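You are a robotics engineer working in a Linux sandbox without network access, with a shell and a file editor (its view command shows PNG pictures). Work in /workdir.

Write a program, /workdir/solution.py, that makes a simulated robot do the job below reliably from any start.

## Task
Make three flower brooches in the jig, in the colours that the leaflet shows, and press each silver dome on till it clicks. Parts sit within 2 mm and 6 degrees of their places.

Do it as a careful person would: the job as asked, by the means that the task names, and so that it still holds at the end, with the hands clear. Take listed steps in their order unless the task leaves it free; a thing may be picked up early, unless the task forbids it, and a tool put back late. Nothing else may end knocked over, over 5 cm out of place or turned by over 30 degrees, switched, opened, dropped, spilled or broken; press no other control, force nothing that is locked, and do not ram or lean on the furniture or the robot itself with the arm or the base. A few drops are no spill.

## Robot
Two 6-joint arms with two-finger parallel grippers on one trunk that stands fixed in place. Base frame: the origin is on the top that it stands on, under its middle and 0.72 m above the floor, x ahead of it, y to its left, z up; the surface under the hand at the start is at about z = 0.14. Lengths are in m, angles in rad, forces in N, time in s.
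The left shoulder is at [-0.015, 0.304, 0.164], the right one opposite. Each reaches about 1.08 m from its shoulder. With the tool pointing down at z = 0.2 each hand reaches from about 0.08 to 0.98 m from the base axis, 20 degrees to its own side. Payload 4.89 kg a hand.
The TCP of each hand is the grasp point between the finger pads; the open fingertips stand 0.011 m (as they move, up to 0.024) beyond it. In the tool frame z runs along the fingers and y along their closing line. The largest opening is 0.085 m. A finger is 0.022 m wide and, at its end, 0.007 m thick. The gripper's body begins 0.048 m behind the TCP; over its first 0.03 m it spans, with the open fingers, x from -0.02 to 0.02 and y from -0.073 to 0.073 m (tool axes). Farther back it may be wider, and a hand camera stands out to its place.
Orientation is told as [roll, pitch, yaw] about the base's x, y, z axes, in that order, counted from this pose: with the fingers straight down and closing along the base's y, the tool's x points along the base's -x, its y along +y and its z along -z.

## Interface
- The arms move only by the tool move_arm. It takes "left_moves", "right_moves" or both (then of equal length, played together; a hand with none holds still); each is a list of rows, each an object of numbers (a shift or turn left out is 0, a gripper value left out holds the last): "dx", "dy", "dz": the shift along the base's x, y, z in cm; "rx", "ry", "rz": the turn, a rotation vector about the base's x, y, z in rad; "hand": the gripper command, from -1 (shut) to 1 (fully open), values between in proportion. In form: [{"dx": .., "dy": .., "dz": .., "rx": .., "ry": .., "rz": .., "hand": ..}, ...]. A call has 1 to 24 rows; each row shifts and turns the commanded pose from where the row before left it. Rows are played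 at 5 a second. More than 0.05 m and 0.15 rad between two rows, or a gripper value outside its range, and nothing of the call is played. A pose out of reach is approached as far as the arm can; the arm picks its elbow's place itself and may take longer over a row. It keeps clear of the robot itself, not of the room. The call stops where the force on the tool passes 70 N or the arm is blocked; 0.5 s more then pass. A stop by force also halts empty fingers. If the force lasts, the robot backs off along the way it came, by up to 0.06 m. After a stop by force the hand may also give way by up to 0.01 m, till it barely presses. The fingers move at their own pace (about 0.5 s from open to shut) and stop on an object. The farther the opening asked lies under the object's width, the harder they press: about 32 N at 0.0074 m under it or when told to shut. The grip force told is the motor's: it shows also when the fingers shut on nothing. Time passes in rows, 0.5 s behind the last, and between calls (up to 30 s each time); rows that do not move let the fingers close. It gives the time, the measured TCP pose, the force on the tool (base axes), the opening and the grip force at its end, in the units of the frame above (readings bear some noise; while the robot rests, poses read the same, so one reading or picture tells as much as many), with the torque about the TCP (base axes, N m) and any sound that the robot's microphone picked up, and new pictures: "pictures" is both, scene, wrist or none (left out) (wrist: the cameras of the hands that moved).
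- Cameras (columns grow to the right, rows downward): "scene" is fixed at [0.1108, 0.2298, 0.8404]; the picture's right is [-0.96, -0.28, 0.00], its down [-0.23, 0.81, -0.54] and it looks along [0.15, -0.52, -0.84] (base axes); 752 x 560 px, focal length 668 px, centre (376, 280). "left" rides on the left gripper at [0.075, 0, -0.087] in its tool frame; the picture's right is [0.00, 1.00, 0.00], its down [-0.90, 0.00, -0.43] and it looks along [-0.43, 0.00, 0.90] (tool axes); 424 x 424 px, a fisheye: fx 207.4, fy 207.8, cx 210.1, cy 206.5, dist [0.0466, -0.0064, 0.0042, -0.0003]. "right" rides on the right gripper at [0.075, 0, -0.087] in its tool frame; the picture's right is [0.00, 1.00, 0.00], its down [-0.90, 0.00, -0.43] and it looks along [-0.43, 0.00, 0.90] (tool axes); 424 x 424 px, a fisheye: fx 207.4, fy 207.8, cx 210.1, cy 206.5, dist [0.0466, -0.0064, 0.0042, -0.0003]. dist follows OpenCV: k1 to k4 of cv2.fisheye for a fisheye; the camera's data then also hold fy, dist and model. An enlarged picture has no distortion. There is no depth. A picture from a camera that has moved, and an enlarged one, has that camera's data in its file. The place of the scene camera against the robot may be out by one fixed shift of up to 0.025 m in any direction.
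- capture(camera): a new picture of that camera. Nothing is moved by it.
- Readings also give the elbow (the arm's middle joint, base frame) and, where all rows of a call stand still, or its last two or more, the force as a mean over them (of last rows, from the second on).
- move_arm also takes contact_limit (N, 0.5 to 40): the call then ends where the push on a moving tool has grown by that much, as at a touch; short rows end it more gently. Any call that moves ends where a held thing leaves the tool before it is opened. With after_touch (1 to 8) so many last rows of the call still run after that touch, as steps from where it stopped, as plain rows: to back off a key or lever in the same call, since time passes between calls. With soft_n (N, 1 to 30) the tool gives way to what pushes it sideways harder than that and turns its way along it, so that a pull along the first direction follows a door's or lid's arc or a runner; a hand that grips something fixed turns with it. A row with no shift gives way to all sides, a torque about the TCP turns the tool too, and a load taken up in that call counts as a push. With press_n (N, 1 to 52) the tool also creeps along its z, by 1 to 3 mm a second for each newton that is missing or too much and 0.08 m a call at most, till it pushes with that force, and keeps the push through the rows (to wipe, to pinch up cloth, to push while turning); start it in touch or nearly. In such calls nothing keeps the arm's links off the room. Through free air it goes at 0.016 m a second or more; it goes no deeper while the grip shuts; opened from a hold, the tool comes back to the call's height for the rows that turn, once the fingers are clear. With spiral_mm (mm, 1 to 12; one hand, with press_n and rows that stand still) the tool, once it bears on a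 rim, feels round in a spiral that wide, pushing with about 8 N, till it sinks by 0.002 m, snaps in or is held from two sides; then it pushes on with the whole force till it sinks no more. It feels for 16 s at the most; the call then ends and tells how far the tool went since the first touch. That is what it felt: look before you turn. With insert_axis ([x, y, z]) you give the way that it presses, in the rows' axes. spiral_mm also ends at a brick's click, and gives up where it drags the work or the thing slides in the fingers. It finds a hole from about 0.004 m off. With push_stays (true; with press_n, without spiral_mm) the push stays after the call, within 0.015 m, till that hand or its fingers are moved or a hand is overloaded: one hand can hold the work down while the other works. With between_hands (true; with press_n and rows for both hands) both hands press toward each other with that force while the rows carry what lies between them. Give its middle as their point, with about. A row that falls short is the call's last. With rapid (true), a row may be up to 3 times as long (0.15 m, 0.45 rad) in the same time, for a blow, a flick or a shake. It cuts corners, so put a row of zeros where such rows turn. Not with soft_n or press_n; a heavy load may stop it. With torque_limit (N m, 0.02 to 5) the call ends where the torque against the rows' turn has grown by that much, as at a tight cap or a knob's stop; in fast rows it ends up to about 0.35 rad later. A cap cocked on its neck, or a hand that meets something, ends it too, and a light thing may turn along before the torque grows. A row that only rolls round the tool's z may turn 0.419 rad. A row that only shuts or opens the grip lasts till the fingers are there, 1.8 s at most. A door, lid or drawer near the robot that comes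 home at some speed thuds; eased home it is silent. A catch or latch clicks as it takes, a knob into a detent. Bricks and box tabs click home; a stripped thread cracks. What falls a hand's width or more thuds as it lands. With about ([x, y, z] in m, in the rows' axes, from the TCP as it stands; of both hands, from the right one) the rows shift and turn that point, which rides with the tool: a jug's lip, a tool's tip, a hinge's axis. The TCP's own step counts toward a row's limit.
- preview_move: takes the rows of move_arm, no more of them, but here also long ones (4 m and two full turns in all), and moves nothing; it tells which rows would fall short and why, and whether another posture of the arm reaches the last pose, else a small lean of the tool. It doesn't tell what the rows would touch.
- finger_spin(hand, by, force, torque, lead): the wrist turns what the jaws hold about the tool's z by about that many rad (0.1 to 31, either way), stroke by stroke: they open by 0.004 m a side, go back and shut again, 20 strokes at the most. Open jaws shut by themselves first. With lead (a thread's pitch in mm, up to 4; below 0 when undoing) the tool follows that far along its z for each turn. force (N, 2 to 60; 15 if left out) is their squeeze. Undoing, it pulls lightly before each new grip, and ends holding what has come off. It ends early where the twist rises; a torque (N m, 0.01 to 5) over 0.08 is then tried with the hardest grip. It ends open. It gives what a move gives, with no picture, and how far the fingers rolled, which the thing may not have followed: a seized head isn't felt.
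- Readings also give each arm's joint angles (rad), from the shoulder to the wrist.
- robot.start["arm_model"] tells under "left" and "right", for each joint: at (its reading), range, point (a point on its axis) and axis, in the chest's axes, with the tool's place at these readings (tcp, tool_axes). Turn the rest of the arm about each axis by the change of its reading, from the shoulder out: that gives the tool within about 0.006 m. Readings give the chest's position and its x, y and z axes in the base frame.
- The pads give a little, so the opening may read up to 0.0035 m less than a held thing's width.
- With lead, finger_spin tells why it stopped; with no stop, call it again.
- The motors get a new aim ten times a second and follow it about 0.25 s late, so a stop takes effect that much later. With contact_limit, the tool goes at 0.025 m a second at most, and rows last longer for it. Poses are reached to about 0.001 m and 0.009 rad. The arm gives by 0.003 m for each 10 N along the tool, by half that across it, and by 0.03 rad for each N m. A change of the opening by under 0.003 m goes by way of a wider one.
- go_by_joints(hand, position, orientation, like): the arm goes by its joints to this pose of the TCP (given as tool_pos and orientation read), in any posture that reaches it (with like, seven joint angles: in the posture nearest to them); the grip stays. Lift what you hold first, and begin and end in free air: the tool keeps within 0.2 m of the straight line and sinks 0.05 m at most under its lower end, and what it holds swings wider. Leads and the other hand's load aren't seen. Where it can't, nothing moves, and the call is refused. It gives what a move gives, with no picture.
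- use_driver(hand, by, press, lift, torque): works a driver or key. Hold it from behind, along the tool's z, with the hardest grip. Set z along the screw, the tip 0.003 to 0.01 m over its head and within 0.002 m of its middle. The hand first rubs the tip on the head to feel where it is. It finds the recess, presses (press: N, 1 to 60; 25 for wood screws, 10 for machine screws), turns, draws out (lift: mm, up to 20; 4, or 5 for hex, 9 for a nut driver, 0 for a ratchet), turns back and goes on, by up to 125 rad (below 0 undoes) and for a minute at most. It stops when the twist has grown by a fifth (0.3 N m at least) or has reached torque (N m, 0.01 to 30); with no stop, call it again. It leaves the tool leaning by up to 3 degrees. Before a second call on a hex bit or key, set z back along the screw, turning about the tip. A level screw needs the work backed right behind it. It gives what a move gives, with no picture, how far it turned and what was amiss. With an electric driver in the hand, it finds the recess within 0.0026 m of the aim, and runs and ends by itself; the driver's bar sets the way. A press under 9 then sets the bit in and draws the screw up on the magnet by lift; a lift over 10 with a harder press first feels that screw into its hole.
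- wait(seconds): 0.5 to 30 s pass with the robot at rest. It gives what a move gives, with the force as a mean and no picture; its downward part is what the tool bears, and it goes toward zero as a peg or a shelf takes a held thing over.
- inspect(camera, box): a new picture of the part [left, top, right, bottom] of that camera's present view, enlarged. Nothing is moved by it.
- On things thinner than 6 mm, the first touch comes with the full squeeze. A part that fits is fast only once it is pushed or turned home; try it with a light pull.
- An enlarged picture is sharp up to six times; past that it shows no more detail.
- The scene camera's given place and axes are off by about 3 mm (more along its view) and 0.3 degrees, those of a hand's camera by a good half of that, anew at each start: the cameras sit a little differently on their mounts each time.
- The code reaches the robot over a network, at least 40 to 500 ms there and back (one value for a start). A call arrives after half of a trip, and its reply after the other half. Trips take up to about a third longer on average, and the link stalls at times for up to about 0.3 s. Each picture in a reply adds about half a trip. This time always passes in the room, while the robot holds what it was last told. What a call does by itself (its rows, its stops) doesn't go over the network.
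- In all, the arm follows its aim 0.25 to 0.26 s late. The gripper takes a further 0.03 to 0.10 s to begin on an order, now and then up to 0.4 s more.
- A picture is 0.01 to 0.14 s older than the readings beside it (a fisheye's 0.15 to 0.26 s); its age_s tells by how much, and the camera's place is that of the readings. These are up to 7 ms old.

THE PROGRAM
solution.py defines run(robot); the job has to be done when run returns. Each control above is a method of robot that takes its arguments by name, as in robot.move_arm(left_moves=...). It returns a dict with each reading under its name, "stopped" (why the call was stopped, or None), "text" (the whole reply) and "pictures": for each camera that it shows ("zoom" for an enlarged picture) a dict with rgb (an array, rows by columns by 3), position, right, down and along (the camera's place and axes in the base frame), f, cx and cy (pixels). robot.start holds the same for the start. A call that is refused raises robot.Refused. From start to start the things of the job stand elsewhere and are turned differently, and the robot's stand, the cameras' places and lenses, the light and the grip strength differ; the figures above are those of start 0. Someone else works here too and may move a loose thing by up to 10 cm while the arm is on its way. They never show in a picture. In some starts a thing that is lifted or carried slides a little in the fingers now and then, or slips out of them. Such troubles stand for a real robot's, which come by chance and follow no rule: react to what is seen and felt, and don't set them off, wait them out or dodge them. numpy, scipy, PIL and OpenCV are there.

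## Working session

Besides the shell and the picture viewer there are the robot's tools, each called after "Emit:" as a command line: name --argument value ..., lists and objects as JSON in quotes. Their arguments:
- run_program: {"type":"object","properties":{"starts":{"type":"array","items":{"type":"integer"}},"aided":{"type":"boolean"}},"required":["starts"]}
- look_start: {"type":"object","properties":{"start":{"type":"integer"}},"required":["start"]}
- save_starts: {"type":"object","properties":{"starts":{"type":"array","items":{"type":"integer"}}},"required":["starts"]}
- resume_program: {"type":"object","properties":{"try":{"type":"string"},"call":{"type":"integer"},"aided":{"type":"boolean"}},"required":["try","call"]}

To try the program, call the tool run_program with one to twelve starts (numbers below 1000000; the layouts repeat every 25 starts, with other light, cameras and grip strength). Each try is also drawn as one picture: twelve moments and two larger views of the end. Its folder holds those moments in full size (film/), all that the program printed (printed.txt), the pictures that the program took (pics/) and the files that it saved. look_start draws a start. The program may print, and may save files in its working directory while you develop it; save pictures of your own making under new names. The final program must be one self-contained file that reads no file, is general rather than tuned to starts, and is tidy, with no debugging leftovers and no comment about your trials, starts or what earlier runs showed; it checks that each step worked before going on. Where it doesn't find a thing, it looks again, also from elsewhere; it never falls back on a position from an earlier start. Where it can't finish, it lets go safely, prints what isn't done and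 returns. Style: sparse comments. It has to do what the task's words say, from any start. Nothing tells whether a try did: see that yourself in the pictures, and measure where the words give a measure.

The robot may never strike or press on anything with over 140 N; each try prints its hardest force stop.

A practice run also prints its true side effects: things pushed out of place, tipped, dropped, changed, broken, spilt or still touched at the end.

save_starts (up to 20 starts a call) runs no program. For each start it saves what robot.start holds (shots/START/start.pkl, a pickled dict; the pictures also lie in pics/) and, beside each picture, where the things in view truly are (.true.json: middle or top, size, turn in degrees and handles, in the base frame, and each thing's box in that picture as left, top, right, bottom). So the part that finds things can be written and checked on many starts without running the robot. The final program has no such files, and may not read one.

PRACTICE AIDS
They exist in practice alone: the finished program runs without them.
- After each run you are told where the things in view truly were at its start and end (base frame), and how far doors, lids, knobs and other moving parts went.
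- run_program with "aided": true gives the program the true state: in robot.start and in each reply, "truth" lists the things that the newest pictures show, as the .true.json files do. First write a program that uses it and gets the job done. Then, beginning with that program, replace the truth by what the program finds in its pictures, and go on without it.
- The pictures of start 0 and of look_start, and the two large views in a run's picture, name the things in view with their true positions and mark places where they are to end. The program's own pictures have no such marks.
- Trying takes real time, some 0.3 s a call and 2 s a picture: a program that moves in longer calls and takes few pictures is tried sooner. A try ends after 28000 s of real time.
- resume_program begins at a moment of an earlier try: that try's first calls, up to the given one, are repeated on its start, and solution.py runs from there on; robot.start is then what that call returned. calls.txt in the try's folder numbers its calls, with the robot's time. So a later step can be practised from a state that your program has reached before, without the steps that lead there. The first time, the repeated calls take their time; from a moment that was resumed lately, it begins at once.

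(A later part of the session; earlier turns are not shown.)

```bash
cd /workdir && cat build.sh && ls && wc -l src/*.py solution.py && cat src/b_job.py
```

```text
#!/bin/bash
cd /workdir
if [ "$1" = clean ]; then cat src/a_vision.py src/b_job.py > solution.py
else cat src/a_vision.py src/b_job.py src/dev.py > solution.py; [ -n "$1" ] && cat "$1" >> solution.py; fi
python -c "import solution"
aided.py
base.py
build.sh
col.pkl
data.py
ev.sh
f.sh
fix.pkl
geo.py
lay.py
mont.py
old
pics
runs
shots
show.py
solution.py
src
start0
t1.py
t10.py
t11.py
t12.py
t13.py
t14.py
t15.py
t16.py
t17.py
t18.py
t19.py
t2.py
t20.py
t21.py
t22.py
t23.py
t24.py
t25.py
t3.py
t4.py
t5.py
t6.py
t7.py
t8.py
t9.py
truth.py
v
vis.py
   415 src/a_vision.py
   780 src/b_job.py
    85 src/dev.py
    25 src/drop.py
    17 src/exp1.py
    14 src/exp2.py
    34 src/exp3.py
     2 src/only_prep.py
  1195 solution.py
  2567 total


DOWN = np.diag([-1., 1., -1.])
UPRIGHT_REACH = .268      # nearer to its base than this, the arm has to lean the hand
HAND_LENGTH = .245        # from the TCP to the wrist
LOW_REACH = .54           # farther ahead, a hand that hovers low would brush the leaflets
CARRY = .055              # clears the posts and domes in the jig
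CELL = .002
MAP = lattice(.6, CELL) + [.3, -.25, 0]
TILES = ((.43, -.25), (.43, .02), (.16, 0), (.16, -.27), (.17, -.55), (.43, -.52))
MORE_TILES = ((.08, -.1), (.3, -.4), (.32, -.65), (.5, -.4), (.5, -.12), (.32, .1), (.3, -.14))
HAND = np.vstack([[(x, y, z) for x in (-.02, .02) for y in (-.068, .068) for z in (-.048, -.078)],
                  [(.098, y, -.087) for y in (-.02, .02)]] + [arc(.052, z, count=12)[:, :3] for z in (-.08, -.13)])


class Lost(Exception):
    """The part is no longer between the fingers."""


class Blocked(Exception):
    """The hand met something in what should have been free air."""


def frame(yaw, pitch=0., roll=0.):
    return Rotation.from_euler('xyz', [roll, pitch, yaw]).as_matrix() @ DOWN


def tip_length(opening):
    """How far the fingertips stand beyond the TCP; they swing on arcs."""
    return math.sqrt(.05715 ** 2 - (opening / 2 - .006) ** 2) - .033


def cell_of(points):
    index = np.round((np.asarray(points)[..., :2] - MAP[0, 0, :2]) / CELL).astype(int)
    return tuple(np.moveaxis(np.clip(index, 0, len(MAP) - 1), -1, 0))


def next_aim(misses, play=.0007):
    """The likeliest place of a hole, given where a part has met its rim."""
    spots = lattice(4 * play, play / 3).reshape(-1, 3)
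    odds = np.exp(-(apart(spots, (0, 0)) / (2 * play)) ** 2)
    for miss in misses:
        odds *= 1 - .9 * np.exp(-(apart(spots, miss) / play) ** 2)
    return spots[odds.argmax()]


@dataclass
class Grasp:
    position: np.ndarray
    yaw: float
    pitch: float
    width: float

    def raised(self, height):
        """A leaning hand rises outward, where it has room."""
        return self.position + height * (UP + .85 * math.tan(self.pitch) * heading(self.yaw))


@dataclass
class Hold:
    part: Part
    grasp: Grasp
    offset: np.ndarray    # of the part, in the tool's frame
    axis: np.ndarray      # likewise
    turn: float           # of the part against the tool
    width: float


def grasp_on(part, yaw, pitch=0., inset=0.):
    """An upright hand takes a flower along a petal, a leaning one across the two widest petals."""
    kind, ahead, side = part.kind, heading(yaw), heading(yaw + PI / 2)
    centre, width = part.position + kind.tips * part.axis + inset * ahead, kind.width
    if part.tipped:
        centre, width = part.position + WAIST * part.axis, width if kind.petal else 2 * kind.radius
        centre[2] = max(centre[2] - .007, .001)
    elif kind.petal:
        petals = np.array([kind.petal[0] * heading(part.yaw + i * FIFTH) for i in range(5)])
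        left, right = petals[np.argmax(petals @ side)], petals[np.argmin(petals @ side)]
        width = (left - right) @ side + 2 * kind.petal[1]
        centre = centre + ((left + right) / 2 if pitch else side * ((left + right) @ side) / 2)
    if pitch:
        centre = centre + .004 * math.tan(PI / 4 - pitch) * ahead
    lowest_corner = [-.011 if pitch else 0, 0, tip_length(width)]
    return Grasp(centre - frame(yaw, pitch) @ lowest_corner, yaw, pitch, width)


def righting(axis):
    """The hand's pitch that best stands up a part with this axis in the tool's frame, and the tilt then left."""
    pitch = float(np.clip(math.atan2(axis[0], -axis[2]), -.75, .95))
    return pitch, math.acos(min(1., (frame(0, pitch) @ axis)[2]))


class Arm:
    def __init__(self, robot):
        self.robot, self.reply = robot, robot.start
        chest = np.array(robot.start['chest axes']).T
        first_joint = robot.start['chest position'] + chest @ robot.start['arm_model']['right']['point'][0]
        self.base = first_joint * [1, 1, 0]
        self.lens = robot.start['pictures']['right']
        self.mount = self.axes.T @ (self.lens['position'] - self.position)
        self.mount_axes = self.axes.T @ np.array([self.lens[name] for name in ('right', 'down', 'along')]).T
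        self.fix = np.zeros(6)
        self.hold = None
        self.clicked = False

    @property
    def position(self):
        return np.array(self.reply['right_tool_pos'])

    @property
    def yaw(self):
        return self.reply['right_orientation'][2]

    @property
    def pitch(self):
        return self.reply['right_orientation'][1]

    @property
    def axes(self):
        return frame(*self.reply['right_orientation'][::-1])

    @property
    def opening(self):
        return self.reply['right_grip_width']

    @property
    def load(self):
        """Where the underside of the held part is."""
        return self.position + self.axes @ self.hold.offset

    def bearing(self, point):
        return math.atan2(point[1] - self.base[1], point[0] - self.base[0])

    def play(self, **arguments):
        """Play rows and tell whether they were stopped short."""
        self.reply = self.robot.move_arm(**arguments)
        self.clicked |= 'snap' in self.reply['text']
        if self.hold and self.opening < self.hold.width - .003:
            self.hold = None
            raise Lost('a part slipped out')
        if 'passed its limit' in (self.reply['stopped'] or ''):
            raise Blocked('the hand met something')
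        return self.reply['stopped']

    def park_left(self):
        shift = 100 * (np.array([.4, .45, .32]) - self.reply['left_tool_pos'])
        count = math.ceil(np.linalg.norm(shift) / 4)
        self.play(left_moves=[dict(zip(('dx', 'dy', 'dz'), (shift / count).tolist()))] * count)

    def rows(self, poses):
        rows, (position, axes) = [], (self.position, self.axes)
        for next_position, next_axes in poses:
            change = [*(100 * (next_position - position)), *Rotation.from_matrix(next_axes @ axes.T).as_rotvec()]
            rows.append(dict(zip(('dx', 'dy', 'dz', 'rx', 'ry', 'rz'), map(float, change))))
            position, axes = next_position, next_axes
        return rows

    def path(self, goal, yaw, pitch, step):
        """A straight line, bent round the arm's base and turning within the wrist's range."""
        ends = [[*point, self.bearing(point) + wrap(turn - self.bearing(point) + .4) - .4, lean,
                 min(apart(point, self.base), .3)]
                for point, turn, lean in ((self.position, self.yaw, self.pitch), (goal, yaw, pitch))]
        way = np.linspace(*ends, 100)
        outward = (way[:, :3] - self.base) * [1, 1, 0]
        way[:, :3] += outward * np.maximum(way[:, 5] / np.linalg.norm(outward, axis=1) - 1, 0)[:, None]
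        change = np.diff(way, axis=0)
        effort = np.maximum(np.linalg.norm(change[:, :3], axis=1) / step, np.hypot(*change[:, 3:5].T) / .125)
        effort = np.append(0, np.cumsum(effort + 1e-9))
        marks = np.linspace(0, effort[-1], math.ceil(effort[-1]) + 1)[1:]
        way = np.column_stack([np.interp(marks, effort, column) for column in way.T])
        return [(row[:3], frame(*row[3:5])) for row in way]

    def go(self, goal, yaw=None, pitch=0., step=.04, **limits):
        """Move the TCP; False if it met something on the way."""
        yaw = self.yaw if yaw is None else yaw
        for _ in range(8):
            rows = self.rows(self.path(np.array(goal, float), yaw, pitch, step))
            stopped = self.play(right_moves=rows[:24], **limits)
            if stopped and 'left the tool' not in stopped:
                return False
            if not stopped and len(rows) <= 24:
                break
        return True

    def settle(self, goal, yaw, pitch=0., within=.0005, **limits):
        for _ in range(5):
            if apart(goal, self.position) < within and abs(goal[2] - self.position[2]) < .0007:
                break
            if not self.go(goal, yaw, pitch, **limits):
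                return False
        return True

    def shift(self, height, step=.02, **limits):
        """Move straight up or down; False if it met something."""
        count = max(1, math.ceil(abs(height) / step))
        return not any(self.play(right_moves=[dict(dz=100 * height / count)] * min(24, count - i), **limits)
                       for i in range(0, count, 24))

    def rise(self, height):
        if self.position[2] < height - .005:
            here = Grasp(self.position, self.yaw, self.pitch if self.pitch > .1 else 0., 0.)
            lift, cramped = height - self.position[2], apart(self.position, self.base) < UPRIGHT_REACH
            self.go(here.raised(lift) if cramped else self.position + lift * UP, here.yaw, here.pitch, step=.02)

    def grip(self, opening):
        self.play(right_moves=[dict(hand=float(np.clip(opening / .0425 - 1, -1, 1)))])

    def let_go(self, gap=.008):
        self.hold = None
        self.grip(self.opening + gap)

    def reaches(self, grasp):
        poses = [(grasp.raised(height), frame(grasp.yaw, grasp.pitch)) for height in (.06, .04, .02, .01, 0)]
        way = self.path(poses[0][0], grasp.yaw, grasp.pitch, .2)
        rows = self.rows(way[-2::-3][::-1] + poses)
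        return 'fall short' not in self.robot.preview_move(right_moves=rows)['text']

    def look_at(self, points):
        """An enlarged picture of the part of the fisheye's view that holds these points."""
        local = (points - self.position - self.axes @ self.mount) @ self.axes @ self.mount_axes
        off_axis = np.hypot(local[:, 0], local[:, 1]) + 1e-9
        angle = np.arctan2(off_axis, local[:, 2])
        radius = angle * np.polyval([*self.lens['dist'][::-1], 1], angle ** 2)
        pixels = self.lens['f'] * local[:, :2] * (radius / off_axis)[:, None] + [self.lens['cx'], self.lens['cy']]
        size = np.array(self.lens['rgb'].shape[1::-1])
        low = np.clip(pixels.min(0), 0, size - 24)
        high = np.clip(pixels.max(0), low + 24, size)
        reply = self.robot.inspect(camera='right', box=[int(v) for v in (*low, *high)])
        return View(reply['pictures']['zoom'], self.fix)

    def look(self, centre, radius):
        return self.look_at(arc(radius, 0, count=16)[:, :3] + centre)

    def look_down(self, centre, radius, stand):
        """Look at a place with the hand at `stand` from it, or as near to that as the arm can come."""
        stand = np.array([centre[0], centre[1], 0]) + stand
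        low = stand[2] < .25
        stand += heading(self.bearing(stand)) * max(0, (.25 if low else .19) - apart(stand, self.base))
        if low:
            stand[0] = min(stand[0], LOW_REACH)
        self.rise(.16)
        self.go(stand, 0.)
        return self.look(centre, radius)


class Bench:
    """What the hand camera has shown of the table, the jig and the loose parts."""

    def __init__(self, arm):
        self.arm = arm
        self.parts = []
        self.stacks = [[] for _ in POCKETS]
        self.table = np.zeros(MAP.shape[:2], bool)
        self.blue = np.zeros(MAP.shape[:2], bool)
        self.space = None
        self.jig, self.jig_yaw = None, 0.

    @property
    def fitted(self):
        return [part for stack in self.stacks for part in stack]

    def pocket(self, index):
        return self.jig + turned(POCKETS[index], self.jig_yaw)

    def from_jig(self, points):
        """Distance to the jig's outline, below zero inside it."""
        beyond = np.abs(turned(points - self.jig, -self.jig_yaw)[..., :2]) - JIG_HALF
        return np.linalg.norm(np.maximum(beyond, 0), axis=-1) + np.minimum(beyond.max(-1), 0)

    def floor(self, points):
        """The height of the table, jig or brooch under these points."""
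        in_pocket = np.any([apart(points, self.pocket(index)) < .016 for index in range(len(POCKETS))], 0)
        heights = [(self.from_jig(points) < -.003) * np.where(in_pocket, BACK.seat, JIG_TOP)]
        heights += [(apart(points, part.position) < .75 * part.kind.radius) * (part.kind.seat + .008)
                    for part in self.fitted]
        return np.max(heights, 0)

    def survey(self, tiles, height=.27):
        for x, y in tiles:
            self.scan(np.array([x, y, 0]), height)

    def scan(self, centre, height):
        """Look down on a patch of the table and enlarge whatever might be a part."""
        half = .5 * (height + .09)
        view = self.arm.look_down(centre, half, (.075, 0, height))
        plain = self.map_table(view)
        for guess in candidates(view, centre + .007 * UP, half + .02, upright_shapes(), .42) * [1, 1, 0]:
            if plain[cell_of(guess + arc(.036, 0)[:, :3])].mean() > .3 and self.room(guess) > .004:
                self.identify(guess, half / 3)

    def find_fallen(self, lost, place):
        """Look for a part that may lie anyhow and on anything near `place`."""
        arm, kind, centre = self.arm, lost.kind, np.array([place[0], place[1], JIG_TOP])
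        self.forget(lost)
        self.measure_space()
        arm.grip(.07)
        wide = arm.look_down(centre, .15, (.075, 0, .2))
        known = self.parts + [part for part in self.fitted if part.kind is kind or not kind.petal]
        taken = [wide.at_height(part.position + WAIST * UP, JIG_TOP) for part in known]
        shapes = [fallen_outline(kind, UP, np.zeros(3), attitude) for row in attitudes(kind) for attitude in row]
        guesses = [guess for guess in candidates(wide, centre, .16, shapes, .25)
                   if self.space[cell_of(guess)] > -.01 and all(apart(guess, spot) > .008 for spot in taken)]
        found = []
        for guess in guesses[:20]:
            views = [arm.look_down(guess, .045, (.03, aside, .165)) for aside in (-.08, .08)]
            ray = np.array([wide.at_height(guess, z) for z in np.arange(.004, .046, .002)])
            part = fit_fallen(views, kind, ray, self.floor)
            new = all(apart(part.position, other.position) > .006 for other in known)
            on_bare_ground = self.space[cell_of(part.position)] > -.003
            least = kind.proof - (.13 if self.room(part.position * [1, 1, 0]) > .02 else .04)
            if new and on_bare_ground and part.score > least and part.colour == lost.colour:
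                found.append(part)
                if part.score > kind.proof + .08:
                    break
< truncated lines 378-512 >
        outward = np.column_stack([np.cos(yaws), np.sin(yaws), 0 * yaws])
        reach = apart([spots, spots + HAND_LENGTH * math.sin(pitch) * outward], self.arm.base).min(0)
        overhang = spots + 1.4 * HAND_LENGTH * abs(math.sin(pitch)) * outward
        cost = (apart(spots, near) + 10 * np.maximum(room - self.room(spots), 0)
                + 4 * np.maximum(.12 - self.space[cell_of(spots)], 0)
                + 10 * np.maximum(-self.space[cell_of(overhang)], 0)
                + 50 * np.maximum(UPRIGHT_REACH + .022 - reach, 0))
        if pitch < -.4:
            camera = spots - .13 * outward
            cost += 10 * np.maximum(.04 - self.room(camera), 0)
        return spots[cost.argmin()], yaws[cost.argmin()]


class Job:
    def __init__(self, robot):
        self.arm = Arm(robot)
        self.bench = Bench(self.arm)
        self.design = None
        self.clicks = [False for _ in POCKETS]
        self.askew = [[] for _ in POCKETS]

    def prepare(self):
        self.arm.park_left()
        self.arm.rise(.28)
        self.bench.survey(TILES)
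        if not self.bench.find_jig():
            self.bench.survey(MORE_TILES)
            if not self.bench.find_jig():
                raise Unfinished('the jig was not found')
        self.design = self.read_leaflet()

    def read_leaflet(self):
        arm = self.arm
        for ahead, aside in ((.42, -.05), (.44, -.16), (.42, .08), (.38, -.3), (.38, .22)):
            arm.go([ahead, self.bench.jig[1] + aside, .2], 0., -.75)
            wide = arm.look(arm.position + [.16, 0, -.14], .2)
            for corners in panels(wide):
                middle = corners.mean(0)
                around = middle + .7 * np.ptp(corners, axis=0).max() * arc(1, 0)[:, :2]
                close = arm.look_at(wide.eye + .3 * wide.rays(around))
                for score, flowers in (read_panel(close, c) for c in panels(close)):
                    if score > .6 and len({part.colour for pair in flowers for part in pair.values()}) == 6:
                        return flowers
        raise Unfinished('the leaflet could not be read')

    def wanted(self, kind, index):
        """Colour and yaw that the leaflet shows for a flower."""
        shown = self.design[index].get(kind)
        return (shown.colour, shown.yaw + self.bench.jig_yaw) if shown else ('', 0.)

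    def locate(self, kind, index):
        bench, colour = self.bench, self.wanted(kind, index)[0]
        for tile in (*MORE_TILES, *TILES, None):
            known = [part for part in bench.parts
                     if part.kind is kind and part.colour == colour and len(part.tried) < 8]
            if known:
                return min(known, key=lambda part: apart(part.position, bench.pocket(index)) - part.mislaid)
            if tile:
                bench.survey([tile])
        raise Unfinished(f'no {colour} {kind.name} was found'.replace('  ', ' '))

    def pick_up(self, part):
        """Take a part after a close look; False if it has to be tried again."""
        arm, bench = self.arm, self.bench
        way = next((way for way in bench.grasps(part)[:40] if arm.reaches(grasp_on(part, *way))), None)
        if way is None:
            bench.forget(part)
            return False
        grasp = grasp_on(part, *way)
        hemmed_in = bench.space[cell_of(part.position)] < .11
        arm.grip(grasp.width + .016)
        arm.go(grasp.raised(.13 if hemmed_in else .06), grasp.yaw, grasp.pitch)
        if hemmed_in and not arm.go(grasp.raised(.06), grasp.yaw, grasp.pitch, step=.004, contact_limit=5):
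            part.tried.append(grasp)
            arm.rise(.16)
            return False
        if not part.mislaid:
            sight = fit_part(arm.look(part.position, .045), part.kind, part.position, .012)
            if not sight.seen:
                bench.forget(part)
                arm.rise(.16)
                bench.scan(part.position, .2)
                return False
            turn = wrap(sight.yaw - part.yaw, FIFTH) if part.kind.petal else 0.
            changed = apart(sight.position, part.position) > .007 or abs(turn) > .1 or sight.colour != part.colour
            part.position, part.yaw, part.colour = sight.position, sight.yaw, sight.colour
            if changed:
                arm.rise(.16 if hemmed_in else .09)
                return False
            grasp = grasp_on(part, way[0] + turn, *way[1:])
        part.tried.append(grasp)
        if not self.seize(part, grasp):
            arm.rise(.16 if hemmed_in or part.mislaid else .09)
            if part.mislaid:
                bench.find_fallen(part, part.position)
            return False
        bench.forget(part)
        arm.go(grasp.raised(CARRY - part.position[2] + .025 * part.tipped), grasp.yaw, grasp.pitch, step=.02)
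        if hemmed_in and not grasp.pitch:
            arm.go(bench.open_spot(part.position, 0)[0] + arm.position[2] * UP, grasp.yaw, step=.03)
        return True

    def seize(self, part, grasp):
        """Lower the open fingers round a part, shut them and see how it lies between them."""
        arm, pose = self.arm, (grasp.yaw, grasp.pitch)
        heights = (.03, .008 if part.tipped else .003)
        if not all(arm.go(grasp.raised(height), *pose, step=.004, contact_limit=5) for height in heights):
            return False
        arm.settle(grasp.position, *pose, within=.0009, contact_limit=6)
        if arm.position[2] > grasp.position[2] + .003:
            return False
        arm.grip(grasp.width - .009)
        if abs(arm.opening - grasp.width) > .003:
            arm.grip(grasp.width + .016)
            return False
        sight = fit_part(arm.look(part.position + .008 * UP, part.kind.radius + .016), part.kind, part.position, .003)
        if sight.score < .5 or part.tipped:
            sight = part
        offset = arm.axes.T @ (sight.position - arm.position)
        if not part.kind.petal:
            offset[1] = 0
        arm.hold = Hold(part, grasp, offset, arm.axes.T @ part.axis, sight.yaw - arm.yaw, arm.opening)
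        return True

    def set_down(self):
        """Stand the held part on a bare place, where an upright hand can take it."""
        arm, hold = self.arm, self.arm.hold
        pitch = righting(hold.axis)[0] if hold.part.tipped else hold.grasp.pitch
        spot, yaw = self.bench.open_spot(arm.load, .07, pitch)
        goal = spot - frame(yaw, pitch) @ hold.offset
        arm.go(goal + max(CARRY, arm.load[2]) * UP, yaw, pitch, step=.03)
        arm.go(goal + .012 * UP, yaw, pitch, step=.006, contact_limit=4)
        arm.shift(goal[2] - .003 - arm.position[2], step=.0015, contact_limit=3)
        part = Part(hold.part.kind, arm.load * [1, 1, 0], arm.yaw + hold.turn, 1, hold.part.colour)
        self.bench.parts.append(part)
        arm.let_go(.012)
        arm.rise(goal[2] + .06)
        if hold.part.mislaid:
            part.tried = hold.part.tried
            self.bench.find_fallen(part, spot)

    def sight_jig(self, view):
        """How far a close view puts the jig from its known place, and how sure that is."""
        position, _, score = fit_jig(view, self.bench.jig, [self.bench.jig_yaw], .003)
        return (position - self.bench.jig) * (score > .4), score

    def track(self, view):
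        """Allow for a part that has slid down in the fingers; a back is too well hidden by them."""
        arm, hold = self.arm, self.arm.hold
        if hold.part.kind is not BACK:
            sight = fit_part(view, hold.part.kind, arm.load - .001 * UP, .005, np.array([arm.axes[:, 1], UP]))
            if sight.score > .42:
                hold.offset, hold.turn = arm.axes.T @ (sight.position - arm.position), sight.yaw - arm.yaw

    def fit(self, index):
        """Lower the held part into its pocket or onto its post; False if it would not go."""
        arm, hold, kind = self.arm, self.arm.hold, self.arm.hold.part.kind
        target, square = self.bench.pocket(index), wrap(self.bench.jig_yaw, PI)

        def pose(height):
            yaw = square + (wrap(self.wanted(kind, index)[1] - hold.turn - square, FIFTH) if kind.petal else 0)
            return target + height * UP - frame(yaw) @ hold.offset, yaw

        def lower(height, force=6):
            return arm.shift(height - arm.load[2], step=.001, contact_limit=force)

        arm.go(*pose(CARRY), step=.03)
        arm.go(*pose(kind.entry + .009))
        view = arm.look(arm.load - .012 * heading(arm.yaw), .05)
        target += self.sight_jig(view)[0]
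        self.track(view)
        arm.go(*pose(kind.entry + .002), step=.001, contact_limit=4)
        arm.clicked = False
        misses = []
        while len(misses) < 18:
            height = arm.load[2] + (.0015 if misses else 0)
            goal, yaw = pose(height)
            arm.settle(goal + next_aim(misses), yaw, contact_limit=4)
            if lower(min(height, kind.entry) - .004) or arm.load[2] < kind.entry - .0025:
                break
            misses.append(arm.load - target)
        if kind is DOME:
            for force in (13, 25):
                if not arm.clicked and arm.load[2] < kind.entry:
                    lower(kind.seat - .008, force)
            self.clicks[index] = arm.clicked
        else:
            lower(kind.seat - .003)
        if arm.load[2] > kind.entry - .0015:
            arm.rise(pose(CARRY)[0][2])
            return False
        arm.shift(.002 if kind is DOME else .0005)
        if kind is not DOME:
            goal, yaw = pose(arm.load[2])
            arm.settle(goal + next_aim(misses), yaw, within=.0008, contact_limit=4)
        arm.let_go()
        return True

    def press(self, index):
        """Press a dome home with the shut fingertips."""
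        arm, pocket = self.arm, self.bench.pocket(index)
        arm.grip(0)
        arm.go(pocket + (.058 + tip_length(0)) * UP)
        arm.settle(pocket + (.054 + tip_length(0)) * UP, arm.yaw, contact_limit=4)
        arm.clicked = False
        arm.shift(-.018, step=.001, contact_limit=25)
        self.clicks[index] = arm.clicked
        arm.rise(.1)

    def examine(self, index, again=True):
        """Look at a pocket from above; the view and the pocket's middle in it."""
        arm, pocket, square = self.arm, self.bench.pocket(index), wrap(self.bench.jig_yaw, PI)
        arm.rise(.09)
        arm.go(pocket + .03 * heading(square) + .1 * UP, square)
        view = arm.look(pocket + .025 * UP, .045)
        shift, score = self.sight_jig(view)
        if score < .5 and again:
            self.bench.follow_jig()
            return self.examine(index, False)
        return view, pocket + shift

    def straighten(self, part, error):
        arm = self.arm
        yaw = wrap(part.yaw + PI / 2 - error / 2, FIFTH / 2) + error / 2
        grasp = grasp_on(part, yaw)
        arm.grip(grasp.width + .012)
        arm.go(grasp.raised(.04), yaw)
        if self.seize(part, grasp):
            arm.go(part.position - frame(yaw - error) @ arm.hold.offset, yaw - error)
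            arm.let_go()

    def sits(self, kind, index):
        """Whether a part is in its brooch; on the way, set right what is askew or loose."""
        for last in (False, False, False, True):
            view, pocket = self.examine(index)
            part = fit_part(view, kind, pocket + kind.seat * UP, .004)
            if not part.seen or apart(part.position, pocket) > .0025 or part.colour != self.wanted(kind, index)[0]:
                return False
            flowers = [fit_part(view, flower, pocket + flower.seat * UP, .003)
                       for flower in (LARGE, SMALL) if flower.seat <= kind.seat]
            errors = [(flower, wrap(flower.yaw - self.wanted(flower.kind, index)[1], FIFTH)) for flower in flowers]
            self.askew[index] = [(flower, error) for flower, error in errors if abs(error) > math.radians(3.5)]
            loose = kind is DOME and not self.clicks[index]
            if last or not (self.askew[index] or loose):
                return True
            if self.askew[index]:
                self.straighten(*self.askew[index][0])
            else:
                self.press(index)

    def recheck(self, index):
        """Make sure of the jig and of a brooch's top part."""
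        stack = self.bench.stacks[index]
        if not stack:
            self.examine(index)
        elif not self.sits(stack[-1].kind, index):
            self.bench.find_fallen(stack.pop(), self.bench.pocket(index))

    def add(self, kind, index):
        """One try at adding the next part to a brooch."""
        arm, bench = self.arm, self.bench
        part = self.locate(kind, index)
        try:
            if not self.pick_up(part):
                return
            if arm.hold.grasp.pitch or part.mislaid:
                self.set_down()
                return
            if not self.fit(index):
                self.set_down()
                self.recheck(index)
                return
        except Lost:
            arm.let_go(.02)
        place = arm.position
        if apart(place, bench.pocket(index)) < .03 and self.sits(kind, index):
            bench.stacks[index].append(Part(kind, bench.pocket(index) + kind.seat * UP, 0., 1., part.colour))
        else:
            bench.find_fallen(part, place)

    def build(self, index, height):
        stack, tries = self.bench.stacks[index], 0
        while len(stack) < height:
            tries += 1
            if tries > 20:
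                raise Unfinished(f'its {KINDS[len(stack)].name} could not be fitted')
            try:
                self.add(KINDS[len(stack)], index)
            except (Lost, Blocked):
                self.withdraw()

    def verify(self, index):
        self.recheck(index)
        self.build(index, len(KINDS))
        if not self.clicks[index]:
            raise Unfinished('its dome did not click home')
        if self.askew[index]:
            raise Unfinished('a flower is askew')

    def assemble(self):
        steps = [partial(self.build, height=layer + 1) for layer in range(len(KINDS))] + [self.verify]
        brooches = list(range(len(POCKETS)))
        for step in steps:
            for index in brooches.copy():
                try:
                    step(index)
                except Unfinished as reason:
                    print(f'Brooch {index + 1} is not done: {reason}.')
                    brooches.remove(index)

    def withdraw(self):
        """Put down whatever is held and raise the hand clear."""
        arm = self.arm
        with suppress(Lost, Blocked):
            if arm.hold:
                arm.rise(arm.position[2] + CARRY - arm.load[2])
                self.set_down()
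        with suppress(Blocked):
            arm.let_go(.012)
            arm.rise(.22)


def run(robot):
    job = Job(robot)
    try:
        job.prepare()
        job.assemble()
    except (Unfinished, Lost, Blocked, robot.Refused) as reason:
        print(f'The brooches are not done: {reason}.')
    with suppress(robot.Refused):
        job.withdraw()
```

```bash
cd /workdir && sed -n 300,450p src/b_job.py
```

```text
        shapes = [fallen_outline(kind, UP, np.zeros(3), attitude) for row in attitudes(kind) for attitude in row]
        guesses = [guess for guess in candidates(wide, centre, .16, shapes, .25)
                   if self.space[cell_of(guess)] > -.01 and all(apart(guess, spot) > .008 for spot in taken)]
        found = []
        for guess in guesses[:20]:
            views = [arm.look_down(guess, .045, (.03, aside, .165)) for aside in (-.08, .08)]
            ray = np.array([wide.at_height(guess, z) for z in np.arange(.004, .046, .002)])
            part = fit_fallen(views, kind, ray, self.floor)
            new = all(apart(part.position, other.position) > .006 for other in known)
            on_bare_ground = self.space[cell_of(part.position)] > -.003
            least = kind.proof - (.13 if self.room(part.position * [1, 1, 0]) > .02 else .04)
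            if new and on_bare_ground and part.score > least and part.colour == lost.colour:
                found.append(part)
                if part.score > kind.proof + .08:
                    break
        if found:
            part = max(found, key=lambda fit: fit.score)
            if part.mislaid:
                part.tried = lost.tried
            else:
                part.position[2], part.axis = 0, UP
            self.parts.append(part)

    def map_table(self, view):
        """Add the wide plain areas that join up with the known table."""
        colours = view.sample(tint(cv2.GaussianBlur(view.rgb, (0, 0), 1.3)), MAP)
        steepness = np.sqrt(sum((g * g).sum(2) for g in gradients(colours)))
        plain = (steepness < .044) & view.covers(MAP)
        labels, count = ndimage.label(ndimage.binary_erosion(plain, iterations=2))
        shared = np.bincount(labels[self.table if self.table.any() else plain], minlength=count + 1)
        shared[0] = 0
        joined = shared > (400 if self.table.any() else shared.max() - 1)
        self.table |= ndimage.binary_dilation(joined[labels], iterations=2)
        top = tint(view.sample(view.rgb, MAP + JIG_TOP * UP))
        self.blue |= (top[..., 2] < -.25) & (top[..., 1] < 0) & view.covers(MAP + JIG_TOP * UP)
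        return plain

    def identify(self, guess, radius):
        view = self.arm.look(guess + .008 * UP, radius)
        part = max((fit_part(view, kind, guess, .006) for kind in KINDS), key=lambda p: p.score)
        if part.seen:
            self.parts.append(part)
            self.table |= apart(MAP, part.position) < part.kind.radius + .012

    def forget(self, part):
        self.parts = [other for other in self.parts if other is not part]

    def blue_oblongs(self):
        """The places and yaws at which the jig's shape best fits what looked blue."""
        yaws, scores = np.radians(np.arange(-90, 90, 3)), []
        for yaw in yaws:
            gap = (np.abs(turned(lattice(.14, CELL), -yaw)[..., :2]) - JIG_HALF).max(-1)
            inner, outer = gap < 0, np.abs(gap - .01) < .01
            scores.append(cv2.filter2D(np.float32(self.blue), -1, inner / inner.sum() - outer / outer.sum()))
        best = ndimage.gaussian_filter(np.max(scores, 0), 2) * (MAP[..., 0] < .5)
        peaks = (best == ndimage.maximum_filter(best, 15)) & (best > .3)
        order = np.argsort(-best[peaks])[:3]
        return zip(MAP[peaks][order], yaws[np.argmax(scores, 0)][peaks][order])

    def jig_sightings(self):
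        """A close view, position and yaw for each blue oblong that proves to be the jig."""
        for centre, yaw in self.blue_oblongs():
            view = self.arm.look_down(centre + JIG_TOP * UP, .125, (.04, 0, .15))
            yaws = yaw + np.add.outer([0, PI], np.arange(-5, 6) * .015).ravel()
            position, yaw, score = fit_jig(view, centre, yaws, .016)
            if score > .45:
                yield view, position, yaw

    def find_jig(self):
        """Find the jig, and use it to calibrate the hand camera."""
        arm = self.arm
        for view, position, yaw in self.jig_sightings():
            views = [view]
            for turn, height in ((1.3, .1), (2.4, .12), (-1.3, .1), (0, .075)):
                arm.go(position + .04 * heading(turn) + height * UP, turn)
                views.append(arm.look(position + JIG_TOP * UP, .115))
            fix, position, yaw, score = calibrate(views, position, yaw)
            if score > .55:
                arm.fix, self.jig, self.jig_yaw = fix, position, yaw
                self.table |= (self.from_jig(MAP) < .014) | (apart(MAP, arm.base) < .11)
                self.parts = [part for part in self.parts if self.from_jig(part.position) > 0]
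                return True
        return False

    def follow_jig(self):
        """Find the jig again after it has been shifted."""
        self.blue[:] = False
        self.map_table(self.arm.look_down(self.jig, .24, (.075, 0, .27)))
        _, position, yaw = next(self.jig_sightings(), (None, self.jig, self.jig_yaw))
        for part in self.fitted:
            part.position = position + turned(part.position - self.jig, yaw - self.jig_yaw)
        self.jig, self.jig_yaw = position, yaw
        self.table |= self.from_jig(MAP) < .014

    def measure_space(self):
        """Map the distance to the nearest place that is not known to be table, and so may be tall."""
        table = ndimage.binary_closing(self.table, iterations=2)
        self.space = CELL * (ndimage.distance_transform_edt(table) - ndimage.distance_transform_edt(~table))

    def room(self, points, ignore=None):
        """Distance to the nearest part or, for points lower than its top, the jig."""
        room = np.ones(points.shape[:-1])
        if self.jig is not None:
            room = np.where(points[..., 2] < .75 * JIG_TOP, self.from_jig(points), room)
        for part in self.parts + self.fitted:
            if part is not ignore:
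                room = np.minimum(room, apart(points, part.position) - part.kind.radius)
        return room

    def crowding(self, grasp, part):
        """A cost for how near the fingers and the hand come to other things."""
        axes, reach = frame(grasp.yaw, grasp.pitch), grasp.width / 2 + .02
        fingers = [(x, s * reach, tip_length(grasp.width)) for x in (-.011, 0, .011) for s in (-1, 1)]
        fingers, hand = (grasp.position + points @ axes.T for points in (np.array(fingers), HAND))
        room = self.room(fingers, part).min()
        return (150 * max(0, .01 - room) + 400 * max(0, -room)
                + 30 * max(0, .005 - self.space[cell_of(fingers)].min())
                + 8000 * max(0, .003 - self.space[cell_of(hand[hand[:, 2] < .16])].min()) ** 2)

    def grasps(self, part):
        """Ways to take a part, best first: upright where the arm reaches, else leaning in."""
        self.measure_space()
        distance, bearing = apart(part.position, self.arm.base), self.arm.bearing(part.position)
        options = []
        for pitch in np.radians([0, 15, 25, 35, 45, 52]):
            yaws = bearing + np.radians(np.arange(-110, 111, 10))
            if part.kind.petal and not part.tipped:
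                yaws = part.yaw + (0 if pitch else PI / 2) + np.arange(10) * FIFTH / 2
            insets = (-.002, .004, .01) if pitch and part.kind is BACK else (0,)
            if part.tipped:
                insets = (.004, 0, -.004) if pitch and part.kind is DOME else (0, .004, -.004)
            for yaw in yaws:
                swing = wrap(yaw - bearing - (.3 if pitch else 0))
                wrist = abs(distance + HAND_LENGTH * math.sin(pitch) * np.exp(1j * swing))
                if wrist < UPRIGHT_REACH or abs(swing) > 2:
                    continue
                setbacks = sum(abs(wrap(yaw - old.yaw)) + 2 * abs(pitch - old.pitch) < .45
                               for old in part.tried)
                axis = frame(yaw, pitch).T @ part.axis
                unhandy = 12 * axis[1] ** 2 + 5 * max(0, righting(axis)[1] - .6)
                for inset in insets:
                    cost = 3 * pitch + (.3 + pitch) * abs(swing) + 40 * abs(inset - insets[0]) + setbacks + unhandy
                    options.append((cost + self.crowding(grasp_on(part, yaw, pitch, inset), part), yaw, pitch, inset))
        return [option[1:] for option in sorted(options)]

    def open_spot(self, near, room, pitch=0.):
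        """A place in an upright hand's reach with this much bare room, and the yaw for a hand leaning over it."""
        self.measure_space()
        spots = MAP[::5, ::5].reshape(-1, 3)
        yaws = np.arctan2(*(spots - self.arm.base).T[1::-1]) + (.3 if pitch else 0)
        outward = np.column_stack([np.cos(yaws), np.sin(yaws), 0 * yaws])
```

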